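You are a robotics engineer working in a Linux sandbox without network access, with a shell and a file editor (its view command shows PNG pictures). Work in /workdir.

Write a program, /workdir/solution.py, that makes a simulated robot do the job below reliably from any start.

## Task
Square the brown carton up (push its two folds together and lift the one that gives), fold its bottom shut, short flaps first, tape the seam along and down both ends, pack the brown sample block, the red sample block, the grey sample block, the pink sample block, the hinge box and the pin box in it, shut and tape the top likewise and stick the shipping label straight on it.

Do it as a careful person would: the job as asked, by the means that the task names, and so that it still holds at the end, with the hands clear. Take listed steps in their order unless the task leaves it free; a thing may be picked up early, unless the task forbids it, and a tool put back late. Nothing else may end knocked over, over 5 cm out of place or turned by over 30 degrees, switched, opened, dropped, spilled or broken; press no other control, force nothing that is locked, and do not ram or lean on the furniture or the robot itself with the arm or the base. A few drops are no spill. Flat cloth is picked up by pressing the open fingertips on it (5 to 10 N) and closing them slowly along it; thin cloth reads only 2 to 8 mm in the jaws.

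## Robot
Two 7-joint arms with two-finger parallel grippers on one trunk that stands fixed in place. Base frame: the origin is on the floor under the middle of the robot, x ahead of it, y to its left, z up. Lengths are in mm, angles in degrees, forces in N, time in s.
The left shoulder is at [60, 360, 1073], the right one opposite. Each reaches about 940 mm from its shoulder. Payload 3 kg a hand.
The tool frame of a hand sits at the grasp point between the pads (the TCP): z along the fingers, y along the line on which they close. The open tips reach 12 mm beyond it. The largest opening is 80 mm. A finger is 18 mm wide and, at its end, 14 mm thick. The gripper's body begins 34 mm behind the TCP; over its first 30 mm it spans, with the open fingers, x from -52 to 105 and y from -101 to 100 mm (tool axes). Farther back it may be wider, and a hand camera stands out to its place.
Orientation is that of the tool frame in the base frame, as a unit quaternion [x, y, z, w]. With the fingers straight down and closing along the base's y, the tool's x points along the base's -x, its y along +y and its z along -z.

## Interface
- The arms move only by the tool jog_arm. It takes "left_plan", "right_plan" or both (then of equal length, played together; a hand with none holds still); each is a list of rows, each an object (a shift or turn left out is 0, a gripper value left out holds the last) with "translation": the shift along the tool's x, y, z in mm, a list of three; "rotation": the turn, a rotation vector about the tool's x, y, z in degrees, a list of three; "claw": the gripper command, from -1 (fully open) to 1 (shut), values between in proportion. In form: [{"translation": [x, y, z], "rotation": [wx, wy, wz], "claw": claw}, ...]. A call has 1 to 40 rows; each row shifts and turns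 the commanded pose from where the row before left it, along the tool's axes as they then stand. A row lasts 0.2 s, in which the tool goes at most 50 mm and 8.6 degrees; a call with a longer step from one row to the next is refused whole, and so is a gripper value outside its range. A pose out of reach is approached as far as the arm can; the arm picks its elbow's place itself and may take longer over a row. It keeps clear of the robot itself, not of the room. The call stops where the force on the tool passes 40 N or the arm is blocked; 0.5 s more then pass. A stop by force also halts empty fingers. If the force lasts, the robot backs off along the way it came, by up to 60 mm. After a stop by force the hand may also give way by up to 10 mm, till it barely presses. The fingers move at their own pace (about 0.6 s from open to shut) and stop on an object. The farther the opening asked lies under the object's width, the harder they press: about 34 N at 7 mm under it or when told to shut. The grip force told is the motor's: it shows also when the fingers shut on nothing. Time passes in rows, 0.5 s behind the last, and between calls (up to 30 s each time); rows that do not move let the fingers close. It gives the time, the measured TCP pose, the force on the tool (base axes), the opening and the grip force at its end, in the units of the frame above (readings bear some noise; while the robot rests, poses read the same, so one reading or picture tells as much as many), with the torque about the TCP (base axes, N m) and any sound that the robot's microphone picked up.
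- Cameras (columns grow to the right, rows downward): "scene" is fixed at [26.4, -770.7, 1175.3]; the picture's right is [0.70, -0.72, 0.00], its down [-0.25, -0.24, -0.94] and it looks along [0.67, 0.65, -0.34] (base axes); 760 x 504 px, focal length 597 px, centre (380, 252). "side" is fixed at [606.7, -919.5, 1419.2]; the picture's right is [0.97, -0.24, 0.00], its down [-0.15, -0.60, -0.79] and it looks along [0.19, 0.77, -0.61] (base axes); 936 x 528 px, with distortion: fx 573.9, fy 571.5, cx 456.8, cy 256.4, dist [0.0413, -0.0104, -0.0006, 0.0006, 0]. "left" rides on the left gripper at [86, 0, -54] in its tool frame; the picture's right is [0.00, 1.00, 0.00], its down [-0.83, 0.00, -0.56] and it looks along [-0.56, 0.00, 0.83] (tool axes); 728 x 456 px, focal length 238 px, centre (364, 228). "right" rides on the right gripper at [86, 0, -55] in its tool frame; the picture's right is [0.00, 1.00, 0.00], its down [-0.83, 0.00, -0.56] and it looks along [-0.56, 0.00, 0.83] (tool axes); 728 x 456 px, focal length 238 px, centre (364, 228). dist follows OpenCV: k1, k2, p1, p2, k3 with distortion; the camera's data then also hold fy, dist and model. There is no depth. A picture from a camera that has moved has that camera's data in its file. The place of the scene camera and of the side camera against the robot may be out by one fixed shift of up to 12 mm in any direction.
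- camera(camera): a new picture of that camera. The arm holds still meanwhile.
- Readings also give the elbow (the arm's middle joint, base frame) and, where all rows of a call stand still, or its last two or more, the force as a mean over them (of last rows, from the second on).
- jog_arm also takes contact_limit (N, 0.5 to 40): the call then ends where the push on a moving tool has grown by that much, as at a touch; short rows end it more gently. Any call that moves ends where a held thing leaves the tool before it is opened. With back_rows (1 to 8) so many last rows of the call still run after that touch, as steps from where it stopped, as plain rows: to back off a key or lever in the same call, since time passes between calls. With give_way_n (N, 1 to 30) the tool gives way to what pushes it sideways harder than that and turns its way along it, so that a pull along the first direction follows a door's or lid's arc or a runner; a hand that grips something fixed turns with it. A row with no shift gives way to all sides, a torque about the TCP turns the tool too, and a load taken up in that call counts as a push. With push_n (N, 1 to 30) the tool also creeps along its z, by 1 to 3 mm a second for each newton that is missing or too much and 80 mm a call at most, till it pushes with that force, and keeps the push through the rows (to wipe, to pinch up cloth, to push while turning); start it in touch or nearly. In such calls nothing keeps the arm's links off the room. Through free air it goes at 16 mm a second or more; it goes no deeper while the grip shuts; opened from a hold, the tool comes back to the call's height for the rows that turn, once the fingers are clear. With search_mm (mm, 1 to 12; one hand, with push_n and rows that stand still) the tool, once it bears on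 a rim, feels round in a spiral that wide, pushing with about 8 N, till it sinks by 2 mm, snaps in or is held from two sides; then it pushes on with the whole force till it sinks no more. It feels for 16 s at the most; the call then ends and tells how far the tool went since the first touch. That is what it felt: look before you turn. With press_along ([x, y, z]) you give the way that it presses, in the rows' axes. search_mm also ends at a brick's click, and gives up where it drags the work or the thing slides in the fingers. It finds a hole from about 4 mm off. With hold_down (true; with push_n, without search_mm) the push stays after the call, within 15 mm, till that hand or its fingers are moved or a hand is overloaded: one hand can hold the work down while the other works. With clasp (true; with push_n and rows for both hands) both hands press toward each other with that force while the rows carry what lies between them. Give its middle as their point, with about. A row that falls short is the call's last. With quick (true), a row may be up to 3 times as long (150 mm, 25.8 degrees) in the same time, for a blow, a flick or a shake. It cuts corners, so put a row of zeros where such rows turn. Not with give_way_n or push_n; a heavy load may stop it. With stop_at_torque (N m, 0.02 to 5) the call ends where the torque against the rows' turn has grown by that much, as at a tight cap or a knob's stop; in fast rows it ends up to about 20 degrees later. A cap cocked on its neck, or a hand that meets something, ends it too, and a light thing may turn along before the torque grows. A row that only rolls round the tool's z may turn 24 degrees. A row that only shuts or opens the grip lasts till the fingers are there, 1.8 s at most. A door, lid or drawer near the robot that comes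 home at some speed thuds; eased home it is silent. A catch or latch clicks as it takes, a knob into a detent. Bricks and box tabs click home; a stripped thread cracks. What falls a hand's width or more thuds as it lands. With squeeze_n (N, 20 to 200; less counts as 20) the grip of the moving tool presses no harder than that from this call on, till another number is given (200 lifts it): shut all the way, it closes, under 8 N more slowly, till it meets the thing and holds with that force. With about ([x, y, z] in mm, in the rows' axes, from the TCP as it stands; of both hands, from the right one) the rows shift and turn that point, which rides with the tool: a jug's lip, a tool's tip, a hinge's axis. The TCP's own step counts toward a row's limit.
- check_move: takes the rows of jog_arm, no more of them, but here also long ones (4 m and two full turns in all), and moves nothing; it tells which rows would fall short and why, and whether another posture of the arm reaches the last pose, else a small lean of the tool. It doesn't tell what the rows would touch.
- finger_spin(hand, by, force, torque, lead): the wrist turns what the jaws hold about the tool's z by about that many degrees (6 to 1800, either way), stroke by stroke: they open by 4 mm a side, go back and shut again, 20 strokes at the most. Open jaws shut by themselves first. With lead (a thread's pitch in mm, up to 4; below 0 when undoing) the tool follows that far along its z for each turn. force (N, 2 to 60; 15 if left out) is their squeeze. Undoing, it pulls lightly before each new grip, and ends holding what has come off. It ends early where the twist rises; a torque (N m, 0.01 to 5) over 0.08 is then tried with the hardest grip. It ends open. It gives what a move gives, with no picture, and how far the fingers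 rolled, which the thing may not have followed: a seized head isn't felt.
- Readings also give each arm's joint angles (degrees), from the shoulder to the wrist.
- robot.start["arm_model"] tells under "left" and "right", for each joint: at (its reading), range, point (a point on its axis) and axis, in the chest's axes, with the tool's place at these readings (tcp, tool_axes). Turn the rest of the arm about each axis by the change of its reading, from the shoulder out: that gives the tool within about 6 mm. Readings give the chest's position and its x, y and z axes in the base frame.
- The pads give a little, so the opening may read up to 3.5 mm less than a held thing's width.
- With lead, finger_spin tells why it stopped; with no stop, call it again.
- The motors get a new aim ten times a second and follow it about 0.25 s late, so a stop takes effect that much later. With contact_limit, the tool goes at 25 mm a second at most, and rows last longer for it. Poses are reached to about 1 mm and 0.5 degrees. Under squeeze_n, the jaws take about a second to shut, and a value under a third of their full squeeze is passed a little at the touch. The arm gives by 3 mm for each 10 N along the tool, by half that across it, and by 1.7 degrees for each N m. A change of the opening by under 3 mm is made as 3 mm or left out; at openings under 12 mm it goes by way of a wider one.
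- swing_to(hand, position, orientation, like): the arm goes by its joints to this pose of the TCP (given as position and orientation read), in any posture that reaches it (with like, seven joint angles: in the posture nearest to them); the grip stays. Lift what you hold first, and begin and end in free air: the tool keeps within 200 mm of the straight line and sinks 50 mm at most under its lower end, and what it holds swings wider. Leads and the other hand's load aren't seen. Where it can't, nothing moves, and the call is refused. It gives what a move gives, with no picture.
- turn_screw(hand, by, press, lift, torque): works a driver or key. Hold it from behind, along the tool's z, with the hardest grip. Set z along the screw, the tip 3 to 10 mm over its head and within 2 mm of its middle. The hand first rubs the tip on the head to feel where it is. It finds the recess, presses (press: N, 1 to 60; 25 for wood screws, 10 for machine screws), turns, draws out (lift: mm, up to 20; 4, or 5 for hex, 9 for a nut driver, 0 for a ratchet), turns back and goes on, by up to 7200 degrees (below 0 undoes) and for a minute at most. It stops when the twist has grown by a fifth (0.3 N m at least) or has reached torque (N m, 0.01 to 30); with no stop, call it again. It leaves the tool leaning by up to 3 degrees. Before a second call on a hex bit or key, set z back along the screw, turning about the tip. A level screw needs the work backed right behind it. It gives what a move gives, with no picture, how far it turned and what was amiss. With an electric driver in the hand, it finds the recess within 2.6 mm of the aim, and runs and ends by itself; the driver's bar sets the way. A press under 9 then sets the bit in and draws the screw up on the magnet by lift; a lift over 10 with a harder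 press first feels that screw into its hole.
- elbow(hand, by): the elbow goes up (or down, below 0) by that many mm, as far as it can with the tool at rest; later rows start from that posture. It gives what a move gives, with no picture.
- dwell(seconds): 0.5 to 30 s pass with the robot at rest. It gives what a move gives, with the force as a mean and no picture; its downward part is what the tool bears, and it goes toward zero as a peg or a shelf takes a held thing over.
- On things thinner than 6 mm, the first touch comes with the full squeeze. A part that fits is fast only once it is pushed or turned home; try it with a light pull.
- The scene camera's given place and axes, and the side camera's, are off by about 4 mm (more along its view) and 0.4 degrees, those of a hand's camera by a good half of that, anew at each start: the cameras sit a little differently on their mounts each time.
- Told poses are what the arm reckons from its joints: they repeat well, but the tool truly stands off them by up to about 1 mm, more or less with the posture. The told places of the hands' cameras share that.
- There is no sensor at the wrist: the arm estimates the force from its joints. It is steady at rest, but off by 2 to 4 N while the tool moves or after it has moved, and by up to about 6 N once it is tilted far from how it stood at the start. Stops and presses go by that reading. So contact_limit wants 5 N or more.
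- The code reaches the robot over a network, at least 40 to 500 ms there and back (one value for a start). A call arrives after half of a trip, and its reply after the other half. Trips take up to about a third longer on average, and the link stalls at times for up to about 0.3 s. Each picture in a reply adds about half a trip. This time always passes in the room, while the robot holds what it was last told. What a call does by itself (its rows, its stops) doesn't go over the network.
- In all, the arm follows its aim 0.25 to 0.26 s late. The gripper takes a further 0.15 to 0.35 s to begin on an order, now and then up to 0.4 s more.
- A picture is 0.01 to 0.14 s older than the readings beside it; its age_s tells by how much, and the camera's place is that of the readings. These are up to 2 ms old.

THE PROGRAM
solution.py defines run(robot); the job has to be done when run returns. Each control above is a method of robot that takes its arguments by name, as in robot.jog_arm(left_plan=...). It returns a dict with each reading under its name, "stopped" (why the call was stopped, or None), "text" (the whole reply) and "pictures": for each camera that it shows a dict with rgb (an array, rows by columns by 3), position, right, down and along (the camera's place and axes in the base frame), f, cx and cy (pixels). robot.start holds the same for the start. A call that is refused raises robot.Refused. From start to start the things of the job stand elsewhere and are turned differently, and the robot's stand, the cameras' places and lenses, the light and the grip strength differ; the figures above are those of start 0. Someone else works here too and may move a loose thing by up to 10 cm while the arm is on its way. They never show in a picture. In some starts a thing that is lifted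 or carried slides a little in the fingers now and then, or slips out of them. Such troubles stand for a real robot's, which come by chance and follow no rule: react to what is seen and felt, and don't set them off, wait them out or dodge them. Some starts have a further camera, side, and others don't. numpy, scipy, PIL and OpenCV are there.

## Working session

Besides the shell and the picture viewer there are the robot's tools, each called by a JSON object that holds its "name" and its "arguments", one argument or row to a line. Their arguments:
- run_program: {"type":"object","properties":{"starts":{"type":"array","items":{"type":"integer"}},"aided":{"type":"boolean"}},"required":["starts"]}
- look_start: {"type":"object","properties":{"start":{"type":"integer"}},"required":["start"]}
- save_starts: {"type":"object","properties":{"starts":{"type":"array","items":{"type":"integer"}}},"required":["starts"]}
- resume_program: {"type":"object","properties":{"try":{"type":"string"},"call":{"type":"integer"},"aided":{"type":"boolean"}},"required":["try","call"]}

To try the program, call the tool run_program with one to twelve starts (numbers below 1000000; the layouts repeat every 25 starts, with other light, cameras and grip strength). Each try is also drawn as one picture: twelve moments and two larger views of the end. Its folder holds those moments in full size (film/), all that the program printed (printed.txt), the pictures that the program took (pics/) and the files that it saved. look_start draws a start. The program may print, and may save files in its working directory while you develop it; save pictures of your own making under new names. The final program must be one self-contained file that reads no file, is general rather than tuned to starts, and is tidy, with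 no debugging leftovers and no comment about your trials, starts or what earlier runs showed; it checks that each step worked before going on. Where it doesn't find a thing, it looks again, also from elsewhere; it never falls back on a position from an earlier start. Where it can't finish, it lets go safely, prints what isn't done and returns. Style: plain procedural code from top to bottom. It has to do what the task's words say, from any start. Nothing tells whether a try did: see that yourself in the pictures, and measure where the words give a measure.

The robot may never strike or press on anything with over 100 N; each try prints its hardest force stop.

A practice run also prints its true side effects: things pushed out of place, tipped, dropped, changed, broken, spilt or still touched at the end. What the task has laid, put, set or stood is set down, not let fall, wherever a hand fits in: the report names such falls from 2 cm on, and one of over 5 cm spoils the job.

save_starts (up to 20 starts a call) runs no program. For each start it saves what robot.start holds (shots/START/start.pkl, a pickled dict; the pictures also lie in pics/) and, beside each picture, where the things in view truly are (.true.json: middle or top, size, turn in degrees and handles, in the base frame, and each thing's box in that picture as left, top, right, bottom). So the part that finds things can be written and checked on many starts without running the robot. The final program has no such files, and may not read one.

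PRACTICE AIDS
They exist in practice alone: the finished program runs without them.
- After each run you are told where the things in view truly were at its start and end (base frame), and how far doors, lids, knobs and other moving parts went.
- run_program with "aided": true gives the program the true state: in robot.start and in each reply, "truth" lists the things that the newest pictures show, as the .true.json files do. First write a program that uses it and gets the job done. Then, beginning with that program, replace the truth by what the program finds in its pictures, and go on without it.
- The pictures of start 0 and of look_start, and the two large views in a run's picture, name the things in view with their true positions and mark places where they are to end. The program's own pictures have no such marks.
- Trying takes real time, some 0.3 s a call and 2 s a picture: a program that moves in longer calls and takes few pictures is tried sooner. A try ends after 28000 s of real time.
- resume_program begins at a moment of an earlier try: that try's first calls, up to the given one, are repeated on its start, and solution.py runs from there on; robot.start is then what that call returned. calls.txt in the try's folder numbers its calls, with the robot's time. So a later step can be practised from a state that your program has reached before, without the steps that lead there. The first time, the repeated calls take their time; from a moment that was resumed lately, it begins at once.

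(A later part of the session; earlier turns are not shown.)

View /workdir/tmp/m.png

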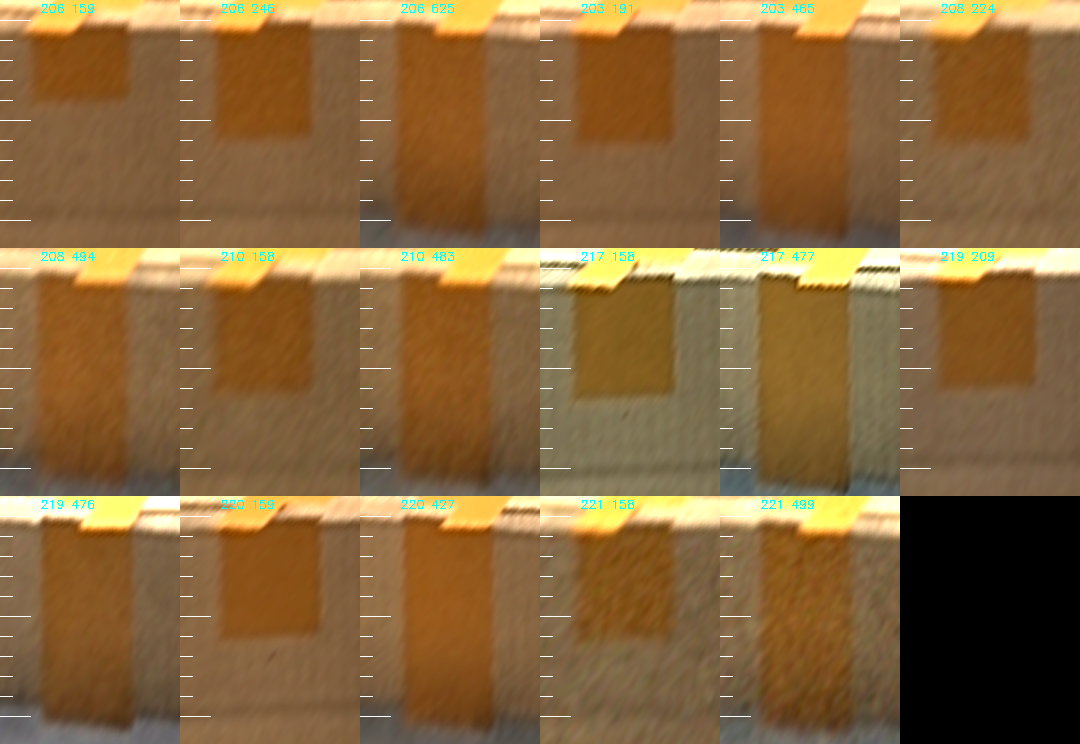

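```bash
cd /workdir && wc -l src/* && cat src/a_base.py src/b_arm.py
```

```text
   76 src/a_base.py
  255 src/b_arm.py
  335 src/c_see.py
   91 src/d_survey.py
  161 src/e_gun.py
  236 src/f_items.py
  134 src/g_square.py
   87 src/h_flaps.py
  167 src/i_tape.py
   66 src/j_turn.py
   48 src/k_pack.py
  111 src/l_label.py
   71 src/m_run.py
 1838 total
"""Erects a flat carton, tapes its bottom, packs it, tapes its top and labels it.

Lengths are in mm, angles in degrees. A pose is a pair (position, rotation matrix) in the base frame.
"""
import re

import cv2
import numpy as np
from scipy.spatial.transform import Rotation

X, Y, Z = np.eye(3)
DOWN = np.diag([-1.0, 1.0, -1.0])
HANDS = ("left", "right")
SIDE = {"left": 1, "right": -1}

TABLE = 740.0
TABLE_FRONT = 535.0

state = {}


class Trouble(Exception):
    """A step that could not be done."""


# ---------------------------------------------------------------- geometry

def vec(*values):
    return np.array(values, float)


def unit(v):
    return np.asarray(v, float) / np.linalg.norm(v)


def sin(angle):
    return np.sin(np.radians(angle))


def cos(angle):
    return np.cos(np.radians(angle))


def wrap(angle, period=360):
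    return (angle + period / 2) % period - period / 2


def rot(axis, angle):
    return Rotation.from_rotvec(unit(axis) * np.radians(angle)).as_matrix()


def tool(z, x):
    """The rotation of a hand whose fingers point along z and whose camera stands out toward x."""
    z = unit(z)
    x = unit(x - z * np.dot(x, z))
    return np.column_stack([x, np.cross(z, x), z])


def cuboid(low, high):
    return np.array([[x, y, z] for x in (low[0], high[0]) for y in (low[1], high[1]) for z in (low[2], high[2])], float)


def lattice(low, high, step=13):
    grid = np.meshgrid(*(np.linspace(a, b, int(np.ceil(abs(b - a) / step)) + 1) for a, b in zip(low, high)))
    return np.stack(grid, -1).reshape(-1, 3)


def disc(centre, radius):
    angles = np.arange(0, 360, 12)
    return np.asarray(centre, float) + radius * np.column_stack([cos(angles), sin(angles), 0 * angles])


def placed(parts, x, y, yaw, z=TABLE):
    turn = rot(Z, yaw)
    return [part @ turn.T + vec(x, y, z) for part in parts]


# ---------------------------------------------------------------- the arms

LINKS = ((0, 333, 0), (0, 0, -90), (0, 316, 90), (82.5, 0, 90), (-82.5, 384, -90), (0, 0, 90), (88, 0, 90))
LOWEST = vec(-164, -99, -164, -174, -164, 1, -164)
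HIGHEST = vec(164, 99, 164, -6, 164, 213, 164)
REST = {"left": (vec(560, 150, 1100), DOWN), "right": (vec(540, -600, 1100), DOWN)}


def shoulder(hand):
    return vec(60, 360 * SIDE[hand], 1073)


def link_angles(hand, readings):
    s = -SIDE[hand]
    return vec(s, 1, s, -1, s, -1, s) * readings + vec(0, 0, 0, 0, 0, 180, 45 * s)


def tool_pose(hand, angles):
    position, turn = shoulder(hand) - 333 * Z, np.eye(3)
    for (offset, length, twist), angle in zip(LINKS, angles):
        position = position + offset * turn[:, 0]
        turn = turn @ rot(X, twist) @ rot(Z, angle)
        position = position + length * turn[:, 2]
    return position + 207 * turn[:, 2], turn @ rot(Z, 180 + 45 * SIDE[hand])


def postures(hand, pose):
    """All sets of link angles that reach the pose, for every second degree of the last joint."""
    def back(turn, angles):
        return turn @ Rotation.from_rotvec(-np.nan_to_num(angles)[:, None] * Z).as_matrix()

    position, turn = pose[:2]
    quarter = rot(X, 90)
    q7 = np.radians(np.arange(-164, 165, 2))
    link6 = back(turn @ rot(Z, -180 - 45 * SIDE[hand]), q7) @ quarter.T
    span = shoulder(hand) - (position - 207 * turn[:, 2] - 88 * link6[:, :, 0])
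    span6 = np.einsum("nji,nj->ni", link6, span)
    upper, lower = np.hypot(316, 82.5), np.hypot(384, 82.5)
    found = []
    with np.errstate(invalid="ignore"):
        q4 = np.arccos((upper ** 2 + lower ** 2 - (span ** 2).sum(1)) / (2 * upper * lower))
        q4 += np.arctan2(316, 82.5) + np.arctan2(384, 82.5) - 2 * np.pi
        across = 82.5 - 82.5 * np.cos(q4) - 316 * np.sin(q4)
        bend = np.arccos((82.5 * np.sin(q4) - 316 * np.cos(q4) - 384) / np.hypot(span6[:, 0], span6[:, 1]))
        for wrist in (1, -1):
            q6 = (np.arctan2(span6[:, 0], span6[:, 1]) + wrist * bend) % (2 * np.pi)
            link5 = back(link6, q6) @ quarter.T
            span5 = np.einsum("nji,nj->ni", link5, span)
            q5 = np.arctan2(-span5[:, 1] / across, span5[:, 0] / across)
            link3 = back(back(link5, q5) @ quarter, q4) @ quarter.T
            for k in (1, -1):
                q1 = np.arctan2(k * link3[:, 1, 2], k * link3[:, 0, 2])
                q2 = k * np.arccos(np.clip(link3[:, 2, 2], -1, 1))
                q3 = np.arctan2(k * link3[:, 2, 1], -k * link3[:, 2, 0])
                found.append(np.degrees(np.column_stack([q1, q2, q3, q4, q5, q6, q7])))
        found = np.vstack(found)
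        return found[((found > LOWEST) & (found < HIGHEST)).all(1)]


def joint_room(angles):
    return np.minimum(angles - LOWEST, HIGHEST - angles)


def leeway(hand, pose):
    """How far the joints can keep off their limits in that pose; 0 if it is out of reach."""
    return joint_room(postures(hand, pose)).min(1).max(initial=0)


def reachable(hand, pose):
    """Whether the arm gets there elbow up, with room left in all its joints."""
    found = postures(hand, pose)
    return bool(((joint_room(found).min(1) > 14) & (np.abs(found[:, 2]) < 50) & (np.abs(found[:, 4]) < 90)).any())


def note(reply):
    state["now"].update(reply)
    state["heard"] += " ".join(re.findall(r"heard: (.*)", reply["text"])) + " "
    return reply


def measured(hand):
    now = state["now"]
    return np.array(now[hand + "_position"], float), Rotation.from_quat(now[hand + "_orientation"]).as_matrix()


def opening(hand):
    return state["now"][hand + "_opening"]


def aim(hand):
    """The pose that the hand was last told to take."""
    return state[hand, "aim"]


def shifted(pose, shift, *width):
    return (pose[0] + shift, pose[1], *width)


def rows_to(start, goal, steps):
    spin = Rotation.from_matrix(start[1].T @ goal[1]).as_rotvec() / steps
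    rows = []
    for k in range(steps):
        turn = start[1] @ Rotation.from_rotvec(spin * k).as_matrix()
        rows.append({"translation": (turn.T @ (goal[0] - start[0]) / steps).tolist(), "rotation": np.degrees(spin).tolist()})
        if len(goal) > 2:
            rows[-1]["claw"] = float(np.clip(1 - goal[2] / 40, -1, 1))
    return rows


def move(left=None, right=None, speed=200, turn=40, until_lost=False, **options):
    """Leads the hands in step through waypoints (position, rotation[, opening]).

    Gives True if a touch under contact_limit ended the move or, with until_lost, the loss of what it held. Other stops are a Trouble.
    A stop also takes the press off a hand that holds something down, so that hand is then told its pose again.
    """
    paths = {hand: path if isinstance(path, list) else [path] for hand, path in zip(HANDS, (left, right)) if path}
    count = max(len(path) for path in paths.values())
    paths = {hand: path + path[-1:] * (count - len(path)) for hand, path in paths.items()}
    first = 0
    for _ in range(8):
        rows, waypoint_of_row = {hand: [] for hand in paths}, []
        for i in range(first, count):
            legs = {hand: (path[i - 1] if i > first else aim(hand), path[i]) for hand, path in paths.items()}
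            seconds = max(max(np.linalg.norm(b[0] - a[0]) / speed, np.degrees(Rotation.from_matrix(a[1].T @ b[1]).magnitude()) / turn)
                          for a, b in legs.values())
            steps = max(1, int(np.ceil(seconds / 0.2 - 1e-6)))
            waypoint_of_row += [i] * steps
            for hand, (a, b) in legs.items():
                rows[hand] += rows_to(a, b, steps)
        for done in range(0, len(waypoint_of_row), 40):
            reply = note(state["robot"].jog_arm(**{hand + "_plan": rows[hand][done:done + 40] for hand in rows}, **options))
            stop = reply["stopped"] or "".join(re.findall(r".*out of reach.*", reply["text"]))
            if stop:
                break
        else:
            state.update({(hand, "aim"): path[-1][:2] for hand, path in paths.items()})
            return False
        eased = {hand: aim(hand) for hand in HANDS if hand not in paths and np.linalg.norm(aim(hand)[0] - measured(hand)[0]) > 2}
        state.update({(hand, "aim"): measured(hand) for hand in (HANDS if reply["stopped"] else paths)})
        touched = "as much as was asked" in stop or ("contact_limit" in options and "passed its limit" in stop and "back" not in stop)
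        if not touched and "held thing left" not in stop:
            raise Trouble(stop)
        if eased:
            move(**eased, speed=30)
        if touched or (until_lost and all(opening(hand) < 10 for hand in paths)):
            return True
        first = waypoint_of_row[min(done + int(re.search(r"row (\d+)", stop).group(1)), len(waypoint_of_row)) - 1]
    raise Trouble("the move was stopped again and again")


def move_both(steps, **options):
    """Like move, for a list of steps that each hold a waypoint for either hand."""
    return move(*([step[hand] for step in steps] for hand in HANDS), **options)


def settle(*hands):
    """Takes the pose of a hand that rests in free air for the one that it was told, which clears errors that add up."""
    note(state["robot"].dwell(seconds=0.5))
    state.update({(hand, "aim"): measured(hand) for hand in hands})


def grip(hand, width, **options):
    move(**{hand: shifted(aim(hand), 0, width)}, **options)


def hand_points(position, turn, width):
    """Points all over a hand in that pose."""
    boxes = [((-32, -101, -104), (32, 101, -34)), ((-52, -22, -94), (-32, 22, -34)), ((67, -18, -73), (105, 18, -35)),
             ((-46, -46, -260), (46, 46, -104))]
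    for s in (1, -1):
        boxes += [((-9, s * width / 2, -12), (9, s * (width / 2 + 14), 12)), ((-10, s * (width / 2 + 3), -34), (10, s * (width / 2 + 26), -12))]
    return np.vstack([lattice(*box) for box in boxes]) @ turn.T + position


def depth_in_carton(pose):
    """How far a hand in that pose would have to be raised to keep well clear of the opened carton."""
    if not state["shape"]:
        return 0
    values = state["carton"]
    corners, points = (points @ rot(Z, values[2]) for points in (np.vstack(carton_shape(values, *state["shape"][1:])), hand_points(*pose, 80)))
    low, high = corners.min(0) - 20, corners.max(0) + 20
    return (high[2] - points[((points > low) & (points < high)).all(1), 2]).max(initial=0)


def glide(hand, goal, like=None):
    """Waypoints to goal along which all joints turn evenly, to the posture nearest to the present one or to like.

    Where that way would sag or graze the carton, it is raised.
    """
    start = link_angles(hand, state["now"][hand + "_joint angles"])
    found = postures(hand, goal)
    if not len(found):
        raise Trouble(f"the {hand} arm can't reach {np.round(goal[0])}")
    wanted = start if like is None else like
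    cost = ((found - wanted) ** 2).sum(1) + 6 * (np.maximum(0, 30 - joint_room(found)) ** 2).sum(1)
    if like is None:
        cost += 3 * (found[:, [2, 4]] ** 2).sum(1) + 1e6 * (joint_room(found).min(1) < 12)
    change = found[cost.argmin()] - start
    steps = int(max(np.abs(change).max() / 7, np.linalg.norm(goal[0] - aim(hand)[0]) / 36)) + 1
    floor = min(goal[0][2], aim(hand)[0][2])
    way = [tool_pose(hand, start + change * k / steps) for k in range(1, steps)]
    way = [(np.maximum(position, (-np.inf, -np.inf, floor)), turn) for position, turn in way]
    depths, ks = vec(*map(depth_in_carton, way)), np.arange(1, steps)
    lifts = [min((depths - 15 * np.abs(ks - k)).max(), 35 * k, 35 * (steps - k)) for k in ks]
    return [shifted(pose, lift * Z, *goal[2:]) for pose, lift in zip(way, lifts)] + [goal]


def travel(left=None, right=None, like=(None, None), **options):
    """Takes the hands through free air."""
    move(*(goal and glide(hand, goal, posture) for hand, goal, posture in zip(HANDS, (left, right), like)), speed=240, turn=42, **options)


def raised(hand, pose, z):
    """The pose at height z, drawn toward the shoulder if the arm doesn't reach that far up there."""
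    inward = unit(vec(*(shoulder(hand) - pose[0])[:2], 0))
    poses = [(vec(*pose[0][:2], z) + pull * inward, *pose[1:]) for pull in range(0, 121, 10)]
    return next((above for above in poses if leeway(hand, shifted(above, -4 * inward)) > 10), poses[0])


def rise(hand, z, **options):
    start = aim(hand)
    if start[0][2] < z:
        move(**{hand: [raised(hand, start, height) for height in (min(start[0][2] + 110, z), z)]}, **options)


def facing(hand, eye, target):
    """A pose that puts a hand's camera at eye, or as near to it as the arm can, looking at target."""
    for shift in sorted(lattice((-60, -60, 0), (60, 60, 90), 30), key=np.linalg.norm):
        along = unit(target - eye - shift)
        right = unit(np.cross(Z, along))
        turn = np.column_stack([right, np.cross(along, right), along]) @ np.array([unit(MOUNT[key]) for key in AXES])
        pose = eye + shift - turn @ MOUNT["position"], turn
        if leeway(hand, pose) > 20:
            return pose
    raise Trouble(f"the {hand} hand's camera can't be brought to {np.round(eye)}")


def arm_shape(hand):
    """The fingers, the gripper, the wrist and the forearm, generously."""
    position, turn = measured(hand)
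    half = opening(hand) / 2
    parts = [cuboid((-13, s * (half - 4), -36), (13, s * (half + 22), 16)) for s in (1, -1)]
    parts += [cuboid((-36, -105, -108), (36, 105, -30)), cuboid((-56, -26, -100), (109, 26, -30)), cuboid((-60, -60, -290), (60, 60, -100))]
    ball = cuboid((-80, -80, -80), (80, 80, 80))
    return [part @ turn.T + position for part in parts] + [np.vstack([ball + position - 230 * turn[:, 2], ball + state["now"][hand + "_elbow"]])]


def look(hand):
    """A picture from a hand's camera, with the other arm masked out."""
    pic = prepare(note(state["robot"].camera(camera=hand))["pictures"][hand], hand, opening(hand))
    ahead = [part for part in arm_shape(HANDS[hand == "left"]) if ((part - pic["position"]) @ pic["along"]).min() > 10]
    pic["free"] *= silhouette(pic, ahead) == 0
    return pic
```

```bash
cd /workdir && cat src/e_gun.py src/i_tape.py
```

```text
# ---------------------------------------------------------------- the tape gun

GUN_PARK = vec(630, -760, 0, ON_PLATE)
GUN_GRIP = vec(62, 0, 31)


def gun_grip(values):
    """The grip on the gun that lies at values: from above, on the handle, close to the roll."""
    turn = rot(Z, values[2])
    return vec(*values[:2], TABLE) + turn @ (vec(15, 0, 38) if values[3] == ON_ROLL else GUN_GRIP), turn @ DOWN


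def handle_width():
    """How wide the gun's handle shows in the hand's camera, which changes if the gun swings or slides in the fingers."""
    return (colour_mask(look("right"), "red")[5:40, 230:500] > 0.5).sum(1).mean()


def gun_sits_well():
    return 17 < opening("right") < 24 and abs(handle_width() - state["handle"]) < 0.13 * state["handle"]


def on_nose(tilt):
    """The hand when the gun is tilted up on its nose by that much. Past 50 degrees the nose leaves the table.

    A gun that is held level in the air swings down or slips out, so the table bears it till it nearly hangs.
    """
    height = 30 * cos(tilt) + 185 * sin(tilt) + 1.25 * max(0, tilt - 50) + max(0, 2 - tilt)
    return vec(660 + 0.67 * tilt, 0.45 * tilt - 620, TABLE + height), rot(Z, -90 - 0.47 * tilt) @ rot(Y, tilt) @ DOWN


def carry_gun(*way):
    if opening("right") > 10:
        move(right=list(way), speed=90, turn=22, until_lost=True)


def butt_grips(values, pitches=(0,)):
    """Grips on the end of the gun's handle, with the hand either way round."""
    turn = rot(Z, values[2])
    position = vec(*values[:2], TABLE) + turn @ vec(-42, 0, 28)
    return [(position, turn @ rot(Z, spin) @ rot(Y, pitch) @ DOWN) for pitch in pitches for spin in (0, 180)]


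def ease(*holds):
    return min(25, *(leeway("right", hold) for hold in holds))


def find_gun():
    """Looks for the gun from above where it was last, and else from further up."""
    for attempt in range(8):
        x, y = state["gun"][:2]
        above = (vec(min(x + 30, 60 + np.sqrt(max(750 ** 2 - (y + 360) ** 2, 0))), y, TABLE + 180), DOWN, 50)
        close = attempt % 4 < 2
        travel(right=above if close else (vec(660, -400 - 200 * (attempt % 2), 1050), rot(Y, 15) @ DOWN, 50))
        values, quality = see_gun(look("right"))
        if quality > 0.5:
            moved = np.linalg.norm(values[:2] - (x, y)) > 25
            state["gun"] = values
            if close and not moved:
                return values
    raise Trouble("the tape gun was not found")


def close_on_gun(hold):
    """Comes down on the handle and grips it. Tells whether that worked, and else rises again."""
    travel(right=shifted(hold, 80 * Z, 50))
    move(right=shifted(hold, 35 * Z))
    if not move(right=hold, contact_limit=15):
        grip("right", 0, squeeze_n=200)
        if 17 < opening("right") < (40 if state["gun"][3] == ON_ROLL else 24):
            return True
    let_gun_go()
    return False


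def let_gun_go():
    grip("right", 50)
    state["right", "load"] = None
    rise("right", TABLE + 150)


def slide_gun(values):
    """Slides and turns a gun that the arm can't take as it lies toward where it can."""
    goal = values + vec(*35 * unit(vec(640, -640) - values[:2]), np.clip(np.clip(values[2], -45, 45) - values[2], -40, 40), 0)
    start, end = max(zip(*(butt_grips(place, (0, -14, 20, 40)) for place in (values, goal))), key=lambda holds: ease(*holds))
    if close_on_gun(start):
        move(right=shifted(end, Z), speed=60, turn=20)
        let_gun_go()
        state["gun"] = goal


def turn_gun_over(values, hold):
    """Lets a gun that lies on its back swing down from the fingers, and lays it down toward its other side."""
    turn = rot(Z, 180 - values[2]) @ hold[1]
    if close_on_gun(hold):
        move(right=[shifted(hold, 150 * Z), (vec(620, -680, 1075), hold[1])], speed=100)
        way = [(vec(900 - 320 * sin(angle), -680, TABLE + 31 + 300 * cos(angle)), rot(Y, 0.6 * angle - 54) @ turn) for angle in range(15, 91, 5)]
        travel(right=(vec(620, -680, 1075), turn))
        move(right=[shifted(way[0], 15 * Z), *way], speed=80, turn=25)
        let_gun_go()
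        state["gun"] = vec(622, -680, 0, ON_PLATE)


def tip_gun_over(hold):
    """Leans a gun that stands on its roll toward its plate, and lets it sink onto that side."""
    leaning = (vec(635, -620, TABLE + 75), rot(X, 45) @ DOWN)
    if close_on_gun(hold):
        move(right=[shifted(hold, 35 * Z), (leaning[0], DOWN), leaning], speed=60, turn=25)
        grip("right", 70)
        move(right=shifted(leaning, 60 * Z - 60 * leaning[1][:, 2]))
        state["gun"] = vec(620, -620, 0, ON_PLATE)


def take_gun():
    """Grips the gun on the table; if it lies badly, sets that right first."""
    for _ in range(12):
        values = find_gun()
        hold = max(butt_grips(values), key=ease) if values[3] == ON_BACK else gun_grip(values)
        if ease(hold) < 20:
            slide_gun(values)
        elif values[3] == ON_ROLL:
            tip_gun_over(hold)
        elif values[3] == ON_BACK:
            turn_gun_over(values, hold)
        elif close_on_gun(hold):
            state.setdefault("gun's place", values)
            state["handle"], state["right", "load"] = handle_width(), values
            return
    raise Trouble("the tape gun could not be gripped")


def put_gun(values):
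    """Lays the gun down if it is off the table, slides it to values and lets go."""
    height = aim("right")[0][2]
    way = [pose for pose in map(on_nose, range(90, -1, -10)) if pose[0][2] < height - 5]
    if height > on_nose(90)[0][2] + 5:
        way.insert(0, shifted(way[0], (height - way[0][0][2]) * Z))
    carry_gun(*way, shifted(gun_grip(values), Z))
    state["gun"] = values
    let_gun_go()


def move_gun(goal, lies_well):
    for _ in range(4):
        values = find_gun()
        if lies_well(values) and values[3] == ON_PLATE:
            return
        take_gun()
        put_gun(goal)
    raise Trouble("the tape gun could not be laid in its place")


def park_gun():
    """Lays the gun out of the carton's way."""
    move_gun(GUN_PARK, lambda values: values[1] < GUN_PARK[1] + 30)


def put_gun_back():
    place = state["gun's place"]
    move_gun(place, lambda values: np.linalg.norm(values[:2] - place[:2]) < 25 and abs(values[2] - place[2]) < 12)


# ---------------------------------------------------------------- taping

END, TOP = 136.5, 13.0
GUN_LENGTH = 175.0


def gun_pose(y, z, lean):
    """The right hand when the gun's roller is at y, z of the rim's frame and its handle trails by lean."""
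    u, v = -sin(lean) * Y - cos(lean) * Z, sin(lean) * Z - cos(lean) * Y
    return at_rim(vec(-2, y, z) - state["gun length"] * u + 27 * v, np.column_stack([u, v, np.cross(u, v)]) @ DOWN)


def steady_pose(above, aside=0, back=0):
    """The left hand's shut fingers on the far flap, beside the gun's way."""
    return at_rim(vec(65 + aside, 60 + back, 18 + above), rot(Z, -70) @ rot(X, -42) @ rot(Z, -115) @ DOWN, 0)


def roll(*steps, speed=30):
    """Leads the roller through steps (y, z, lean) and gives what was heard meanwhile."""
    state["heard"], state["roller"] = "", steps[-1]
    move(right=[gun_pose(*step) for step in steps], speed=speed, turn=18)
    if not 17 < opening("right") < 25:
        raise Trouble("the gun has slipped in the fingers")
    return state["heard"]


def feel_gun_length():
    """Feels with the roller for the carton's top, which tells how far it stands out of the hand. Tells whether that is as it should be."""
    state["roller"] = (-95, TOP, -2)
    touch = shifted(gun_pose(*state["roller"]), -45 * state["rim"][1][:, 0])
    carry_gun((vec(*aim("right")[0][:2], touch[0][2] + 60), touch[1]), shifted(touch, 60 * Z), shifted(touch, 30 * Z))
    if not gun_sits_well() or not move(right=shifted(touch, -12 * Z), contact_limit=6, speed=15):
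        return False
    state["gun length"] += aim("right")[0][2] - touch[0][2]
    move(right=shifted(aim("right"), 20 * Z), speed=30)
    return abs(state["gun length"] - GUN_LENGTH) < 15


def bring_gun():
    """Fetches the gun; if it shifts in the fingers on the way, lays it down and takes it anew."""
    for _ in range(5):
        state["gun length"] = GUN_LENGTH
        take_gun()
        carry_gun(*map(on_nose, range(0, 91, 10)))
        if gun_sits_well() and feel_gun_length():
            return
        lift_gun_off()
        put_gun(GUN_PARK)
    raise Trouble("the gun keeps shifting in the fingers")


def take_bearings():
    """Lets the right hand rest in free air, and notes the force that it then feels and its opening."""
    settle("right")
    state["free"] = vec(*state["now"]["right_ft_force"]), opening("right")


def presses_hard(inward, pry):
    """Whether the gun is pushed back hard, or pries the jaws open by more than pry."""
    force, width = state["free"]
    return (force - state["now"]["right_ft_force"]) @ state["rim"][1] @ vec(0, *inward) > 7 or opening("right") > width + pry


def press_on(stretches, inward, most, pry=0.4):
    """Rolls the tape on, stretch by stretch. Where none is heard to unroll, it goes over that stretch again, further inward.

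    Gives how much further that was in the end.
    """
    depth = 0
    for stretch in stretches:
        while "rip" not in roll(*(step + depth * vec(*inward, 0) for step in stretch)):
            if depth >= most or presses_hard(inward, pry):
                break
            depth += 2
    return depth


def press_on_top(*ys):
    press_on([[(y, TOP - 1.5, -2) for y in ends] for ends in zip(ys, ys[1:])], (0, -1), 4)


def steady_carton():
    """Takes the left hand from the seam, which the tape now holds, to the far flap, and presses that."""
    move(left=[hold_pose(90, 30), shifted(hold_pose(90, 50), state["rim"][1] @ (90 * X), 0), steady_pose(30, 30)], speed=80)
    move(left=steady_pose(8), speed=80)
    settle("left")
    move(left=steady_pose(-10), speed=30)


def roll_tape():
    """Rolls the tape up one end wall, along the seam and down the other end wall, and cuts it there.

    The roller goes round the corners in the air, because it would jam on them.
    On the first wall it presses in anew for each stretch, because a weak grip gives way under a steady push.
    """
    roll((-150, 35, -25), (-155, 0, -38), (-147, -55, -38), speed=70)
    take_bearings()
    press_on([[(-7 - END, z, -38), (4.5 - END, z + 8, -38), (4.5 - END, z + 13, -38)] for z in (-55, -35, -15)], (1, 0), 8, 1.1)
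    roll((-END, 8, -36), (-131, 18, -22), (-118, 20, -2))
    take_bearings()
    press_on_top(-118, *range(-110, 0, 20))
    steady_carton()
    press_on_top(*range(-10, 100, 20), 121)
    roll((125, TOP + 3, 5), (135, TOP + 3, 35), (END + 7, 6, 56), (END + 7, -12, 56))
    take_bearings()
    wall = END - press_on([[(END + 1, -12, 56), (END, -14, 56)]], (-1, 0), 10)
    roll((wall - 1, -26, 56))
    wall -= press_on([[(wall - 1, -26, 56), (wall - 1.5, -48, 56)]], (-1, 0), 4)
    for deeper in (1.5, 3.5, 5.5):
        if "snap" in roll((wall - deeper, -55, 56), (wall - deeper, -55, 39), speed=20) or "snap" in roll((wall - deeper, -55, 36)):
            return
    raise Trouble("the tape was not cut")


def lift_gun_off():
    """Takes the gun off the carton, wherever its roller is on it."""
    if state["roller"] is not None:
        (y, z, lean), state["roller"] = state["roller"], None
        if abs(y) > 125:
            y = 172 * np.sign(y)
            move(right=gun_pose(y, z + 2, lean), speed=50)
        move(right=[gun_pose(y, 60, np.clip(lean, -30, 20)), gun_pose(np.clip(y, -110, -60), 90, 0)], speed=90, turn=18)


def draw_back():
    """Takes the left hand and the gun off the carton."""
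    if opening("left") > 10:
        move(left=[hold_pose(90, 30), shifted(hold_pose(90, 100), state["rim"][1] @ (70 * Y))], speed=80)
    else:
        move(left=steady_pose(30, 30), speed=80)
    move(left=steady_pose(170, 190, 200), speed=120)
    lift_gun_off()


def shows_tape(pic, y, z):
    """Whether the spot y, z of the rim's frame looks more orange than the card beside it."""
    origin, axes = state["rim"]
    spots = project(pic, origin + vec(*((x, y, z) for x in (0, -55, 55))) @ axes.T).astype(np.float32)
    middle, *beside = cv2.remap(cv2.blur(pic["red"] - pic["blue"], (5, 5)), spots[None, :, 0], spots[None, :, 1], cv2.INTER_LINEAR)[0]
    return middle > np.mean(beside) + 0.13


def tape_is_whole():
    origin, axes = state["rim"]
    travel(right=facing("right", origin + axes @ vec(-150, -270, 130), origin - 30 * Z))
    spots = [(y, 0) for y in range(10, 120, 20)] + [(123.5, z) for z in (-12, -28, -46)]
    pics = {hand: look(hand) for hand in HANDS}
    return all(shows_tape(pics[hand], SIDE[hand] * y, z) for hand in HANDS for y, z in spots)


def tape_seam(lower):
    if not carton_is_at(TAPING_PLACE):
        carry_between_hands(TAPING_PLACE, lower)
        find_carton((*TAPING_PLACE, 90), *state["shape"])
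    hold_flaps_shut(lower)
    state["roller"] = None
    try:
        bring_gun()
        roll_tape()
    finally:
        draw_back()
    put_gun(GUN_PARK if lower == OPEN else state["gun's place"])
    set_rim(find_carton(state["carton"], SHUT, lower), lower)
    if not tape_is_whole():
        raise Trouble("the tape has a gap")
```

```bash
cd /workdir && cat src/m_run.py; cat dev/mk.sh; cat dev/dry.sh; ls dev src; cat src/dbg.py 2>/dev/null || cat dev/dbg.py; cat dev/x1.py 2>/dev/null || cat src/x1.py; cat dev/r2.py 2>/dev/null || cat src/r2.py
```

```text
# ---------------------------------------------------------------- the job

def back_off():
    """Puts the gun down, lifts the hands clear and puts back an item that is held."""
    if state["right", "load"] is not None:
        put_gun(GUN_PARK)
    for hand in (*HANDS, "left"):
        position, turn = aim(hand)
        within_reach = [z for z in range(900, 1081, 20) if leeway(hand, (vec(*position[:2], z), turn)) > 25]
        try:
            if state[hand, "load"] is None and 1 < opening(hand) < 27:
                grip(hand, 30)
            rise(hand, max(within_reach, default=0), speed=100)
        except Trouble as trouble:
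            print(f"backing off: {trouble}")
    settle(*HANDS)
    if state["left", "load"] is not None:
        travel(left=shifted(state["left", "load"], 230 * Z))
        set_item_down(state["left", "load"], OVER_FLAPS)


def persist(step, *args):
    """Does a step. If it goes wrong, backs off, looks for the carton again and tries anew."""
    for attempt in range(4):
        try:
            if attempt and state["shape"]:
                find_carton(state["carton"], *state["shape"])
            return step(*args)
        except Trouble as trouble:
            print(f"{step.__name__}: {trouble}")
            back_off()
    raise Trouble("it went wrong four times")


STEPS = (("find the things", survey),
         ("clear the carton's place", clear_carton_area),
         ("lay the tape gun aside", park_gun),
         ("open the carton", open_carton),
         ("stand it on end", stand_carton),
         ("square it up", square_carton),
         ("fold the bottom's short flaps", fold_short_flaps, OPEN),
         ("fold the bottom's long flaps", fold_long_flaps, OPEN),
         ("tape the bottom", tape_seam, OPEN),
         ("lay the tape gun aside again", park_gun),
         ("turn the carton over", turn_carton_over),
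         ("pack it", pack_items),
         ("carry it to the taping place", carry_by_flaps, TAPING_PLACE, SHUT),
         ("fold the top's short flaps", fold_short_flaps, SHUT),
         ("fold the top's long flaps", fold_long_flaps, SHUT),
         ("tape the top", tape_seam, SHUT),
         ("carry it to the labelling place", carry_to_labelling_place),
         ("take the label", take_label),
         ("lay it on the carton", lay_label),
         ("press it down", press_label),
         ("put the tape gun back", put_gun_back))


def run(robot):
    state.clear()
    state.update(robot=robot, now=dict(robot.start), heard="", shape=None)
    for hand in HANDS:
        state[hand, "aim"], state[hand, "load"] = measured(hand), None
    for k, (_, *step) in enumerate(STEPS):
        try:
            persist(*step)
        except (Trouble, robot.Refused) as trouble:
            print(f"Stopped, because {trouble}. Not done: {', '.join(what for what, *_ in STEPS[k:])}.")
            return
    print("The carton is packed, taped and labelled.")
#!/bin/bash
cd /workdir; cat src/[a-y]_*.py $(for f in "$@"; do echo dev/$f; done) > solution.py; python3 -m py_compile solution.py && python3 -m pyflakes solution.py 2>/dev/null | head; echo built $(wc -l < solution.py)
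#!/bin/bash
cd /workdir; python3 dev/mock.py ${1:-13} 2>&1 | grep -v "open_carton\|'roll'\|'tape_seam'\|put_gun\|tumble\|find_carton\|fold_short_flaps'" | cut -c1-220 | tail -${2:-12}
dev:
c1.py
cam.py
cuts.py
dbg.py
dry.sh
e1.py
e10.py
e11.py
e12.py
e13.py
e2.py
e3.py
e4.py
e5.py
e6.py
e7.py
e8.py
e9.py
f1.py
f2.py
fits.py
g1.py
g10.py
g11.py
g12.py
g13.py
g14.py
g2.py
g3.py
g4.py
g9.py
geo.py
gs.py
gs2.py
gs3.py
gunk.py
h1.py
h2.py
i2.py
i3.py
i4.py
kin.py
kin0.py
l1.py
lay.py
lb1.py
lb2.py
lb3.py
lib0.py
mk.sh
mock.py
mont.py
p1.py
p2.py
p3.py
p4.py
p5.py
r1.py
r2.py
show.py
stubs.py
t.sh
t1.py
t10.py
t11.py
t11b.py
t12.py
t13.py
t14.py
t15.py
t16.py
t17.py
t18.py
t19.py
t2.py
t20.py
t21.py
t22.py
t3.py
t4.py
t5.py
t6.py
t7.py
t8.py
t9.py
tr.sh
v1.py
v10.py
v2.py
v3.py
v4.py
v5.py
v6.py
v7.py
v8.py
v9.py
w1.py
w1f.py
w2.py
w3.py
wall1.py
wall2.py
walls.py
x1.py

src:
a_base.py
b_arm.py
c_see.py
d_survey.py
e_gun.py
f_items.py
g_square.py
h_flaps.py
i_tape.py
j_turn.py
k_pack.py
l_label.py
m_run.py

# ======== debug layer
import pickle, time, traceback
np.set_printoptions(precision=1, suppress=True, linewidth=200)
D = {'calls': 0, 'truth': {}, 'fit': 0}
class Proxy:
    def __init__(s, r): s.r = r; s.start = r.start; s.Refused = r.Refused
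    def __getattr__(s, n):
        def f(**kw):
            r = getattr(s.r, n)(**kw); D['calls'] += 1
            if r.get('truth'):
                for t in r['truth']: D['truth'][t['name']] = dict(t, at=r.get('clock', state['now']['clock']))
            if 'left_position' in r:
                ex = [l for l in r['text'].split('\n') if l.strip() and not l.startswith(('clock', 'left_', 'right_', 'chest', 'stopped', 'truth', 'taken', 'left joints', 'right joints', 'stops so far'))]
                who = [fr.name for fr in traceback.extract_stack() if fr.name not in ('move', 'move_both', 'f', 'travel', 'grip', 'look', 'rise', '<listcomp>', 'w')][-1]
                with open('trace.txt', 'a') as fo:
                    fo.write(f"{D['calls']} {r['clock']} {who} " + ' | '.join(f"{[round(a) for a in r[h + '_position']]} F{r[h + '_ft_force']} T{r[h + '_ft_torque']} o{r[h + '_opening']} q{[round(a) for a in r[h + '_joint angles']]}" for h in HANDS if n == 'jog_arm' and h + '_plan' in kw or n != 'jog_arm' and h in kw.values()) + f" {(r.get('stopped') or '')[:90]} {' / '.join(ex)[:150] if n != 'camera' else 'CAM'}\n")
                if any('leant' in l for l in ex): print('  !', who, [l for l in ex if 'leant' in l])
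            return r
        return f
def tr(name): return D['truth'].get(name, {})
def flaps():
    return ' '.join(f"{''.join(w[0] for w in n.split()[2:])}{t['now']:.0f}" for n, t in sorted(D['truth'].items()) if 'now' in t and t['at'] > state['now']['clock'] - 4)
def say(*a): print(f"[{D['calls']} {state['now']['clock']:.0f}s]", *a)
def dump(name, obj):
    D['fit'] += 1; pickle.dump(obj, open(f"{name}{D['calls']:03d}.pkl", 'wb'))
def slim(p): return {k: v for k, v in p.items() if k not in ('red', 'blue', 'light')}
def keep(): return {k: v for k, v in state.items() if k not in ('robot', 'now', 'views')}
_see_carton = see_carton
def see_carton(pics, guess, upper, lower, lying=False):
    v, q = _see_carton(pics, guess, upper, lower, lying)
    dump('carton', dict(pics=[slim(p) for p in pics], guess=guess, upper=upper, lower=lower, lying=lying, v=v, q=q, truth=dict(D['truth']), state=keep()))
    c = tr('brown carton'); e = ''
    if c and c['at'] > state['now']['clock'] - 4:
        m, R = carton_pose(v, lying, lower); sd = R @ vec(85 * sin(v[3]) + 1.75, -85 * cos(v[3]), 0)
        e = f"err{min((m + k * sd - c['centre'] for k in (1, -1)), key=np.linalg.norm)} yaw{c['yaw']}"
    if not D.get('quiet'): say('carton', v, f'q{q:.2f}', e, flaps())
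    return v, q
def checkpoint(name):
    say('==', name); pickle.dump(keep(), open(f'state_{name}.pkl', 'wb'))
def begin(robot, saved=None):
    state.clear(); state.update(pickle.load(open(saved, 'rb')) if saved else {})
    state.update(robot=Proxy(robot), now=dict(robot.start), heard='')
    if not saved: state.update({(h, 'aim'): measured(h) for h in HANDS})
def probe(tag):
    pic = look('right'); dump('gun_' + tag, dict(pic=slim(pic), pose=measured('right'), aim=aim('right'), truth=tr('red tape gun'), state=keep()))
    g = tr('red tape gun'); p, R = measured('right'); n = state['now']
    say(tag, 'gun', R.T @ (np.array(g['centre']) - p) if g and g['at'] > n['clock'] - 1 else None, 'off', p - aim('right')[0], 'F', n['right_ft_force'], n['left_ft_force'], 'o', n['right_opening'], 'heard', state['heard'].split()); state['heard'] = ''
def guarded(robot, steps, saved=None):
    begin(robot, saved)
    try: steps()
    except Trouble as t: say('TROUBLE', str(t)[:150], [(f.name, f.lineno) for f in traceback.extract_tb(t.__traceback__)][2:-1])
def peek(tag, cam='scene'):
    state['robot'].camera(camera=cam); n = state['now']; c = tr('brown carton'); g = tr('red tape gun'); p, R = measured('right')
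    say(tag, 'box', box_in_rim(), flaps(), 'gun', R.T @ (np.array(g['centre']) - p) if g and g['at'] > n['clock'] - 1 else None, 'offR', p - aim('right')[0], 'FR', n['right_ft_force'], 'FL', n['left_ft_force'], 'o', n['right_opening'], state['heard'].split()); state['heard'] = ''
def resumed(robot, steps, path):
    d = pickle.load(open('/workdir/runs/' + path, 'rb')); d = d.get('state', d)
    state.clear(); state.update(d); state.update(robot=Proxy(robot), now=dict(robot.start), heard='')
    if 'clock' not in state['now']: note(state['robot'].dwell(seconds=0.5))
    state.update({(h, 'aim'): measured(h) for h in HANDS})
    try: steps()
    except Trouble as t: say('TROUBLE', str(t)[:150], [(f.name, f.lineno) for f in traceback.extract_tb(t.__traceback__)][2:-1])
def true_box():
    c = tr('brown carton'); R = rot(Z, c['yaw'] + 90); m = np.array(c['centre'])
    return min((m + k * 86.75 * R[:, 0] for k in (1, -1)), key=lambda q: np.linalg.norm((q - state['rim'][0])[:2])), wrap(c['yaw'] + 90, 180)
def box_in_rim():
    m, yaw = true_box(); o, R = state['rim']
    return vec(*(R.T @ (m - o))[:2], wrap(yaw - np.degrees(np.arctan2(R[1, 0], R[0, 0])), 180))

def where():
    o, A = state['rim']; p, R = measured('right'); G = A.T @ R @ DOWN; u, v = G[:, 0], G[:, 1]
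    r = A.T @ (p - o) + state['gun length'] * u - 27 * v
    return vec(r[1], r[2], np.degrees(np.arctan2(-u[1], -u[2])))
def step(*steps, pic=False, **kw):
    h = roll(*steps, **kw); n = state['now']
    if pic: state['robot'].camera(camera='scene')
    say(steps[-1], where(), 'F', (vec(*n['right_ft_force']) - state['free'][0]) @ state['rim'][1], 'o', n['right_opening'], h.split())
    return h
def run(robot):
    def steps():
        d = pickle.load(open('/workdir/runs/098_start222/carton276.pkl', 'rb'))
        state['carton'] = d['v']; set_rim(d['v'], OPEN); state['gun length'] = 168.75; state['free'] = vec(2.3, -0.8, -5.6), 22.1
        wall = END - 2
        say(where())
        step((wall - 1.5, -55, 56), speed=20)
        step((wall - 1.5, -55, 39), speed=20); step((wall - 1.5, -55, 36))
        for z in (-50, -45, -40, -35):
            step((wall - 2.5, z, 56), speed=20)
            if any('snap' in step((wall - 2.5, z, lean), speed=20) for lean in (42, 39, 36)): break
        state['robot'].camera(camera='scene')
        draw_back(); put_gun(GUN_PARK)
        set_rim(find_carton(state["carton"], SHUT, OPEN), OPEN)
        say(tape_is_whole())
    resumed(robot, steps, '098_start222/carton276.pkl')

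_run, _persist, _handle, _press_on, _gaps = run, persist, handle_width, press_on, tape_is_whole
def persist(step, *args):
    _persist(step, *args); name = step.__name__ + ('2' if args and args[-1] == SHUT else '')
    pickle.dump(keep(), open(f'state_{name}.pkl', 'wb')); D.setdefault('done', []).append(f"{name}@{D['calls']}")
def handle_width():
    v = _handle(); D.setdefault('handle', []).append(v); return v
def press_on(*a):
    d = _press_on(*a); D.setdefault('depth', []).append(d); return d
def tape_is_whole():
    g = _gaps(); say('whole', g, D.pop('depth', ''), round(state['gun length'], 1)); return g
_draw_back = draw_back
def draw_back():
    _draw_back()
_floc = find_label_on_carton
def find_label_on_carton():
    r = _floc(); t = tr('shipping label'); D['label'] = vec(*r); return r
def run(robot):
    D['quiet'] = True
    try: _run(Proxy(robot))
    finally: say(' '.join(D.get('done', [])[-2:]), 'label', D.get('label'), 'thuds', [l.split()[0] + l.split()[2] for l in open('trace.txt') if 'thud' in l])
```

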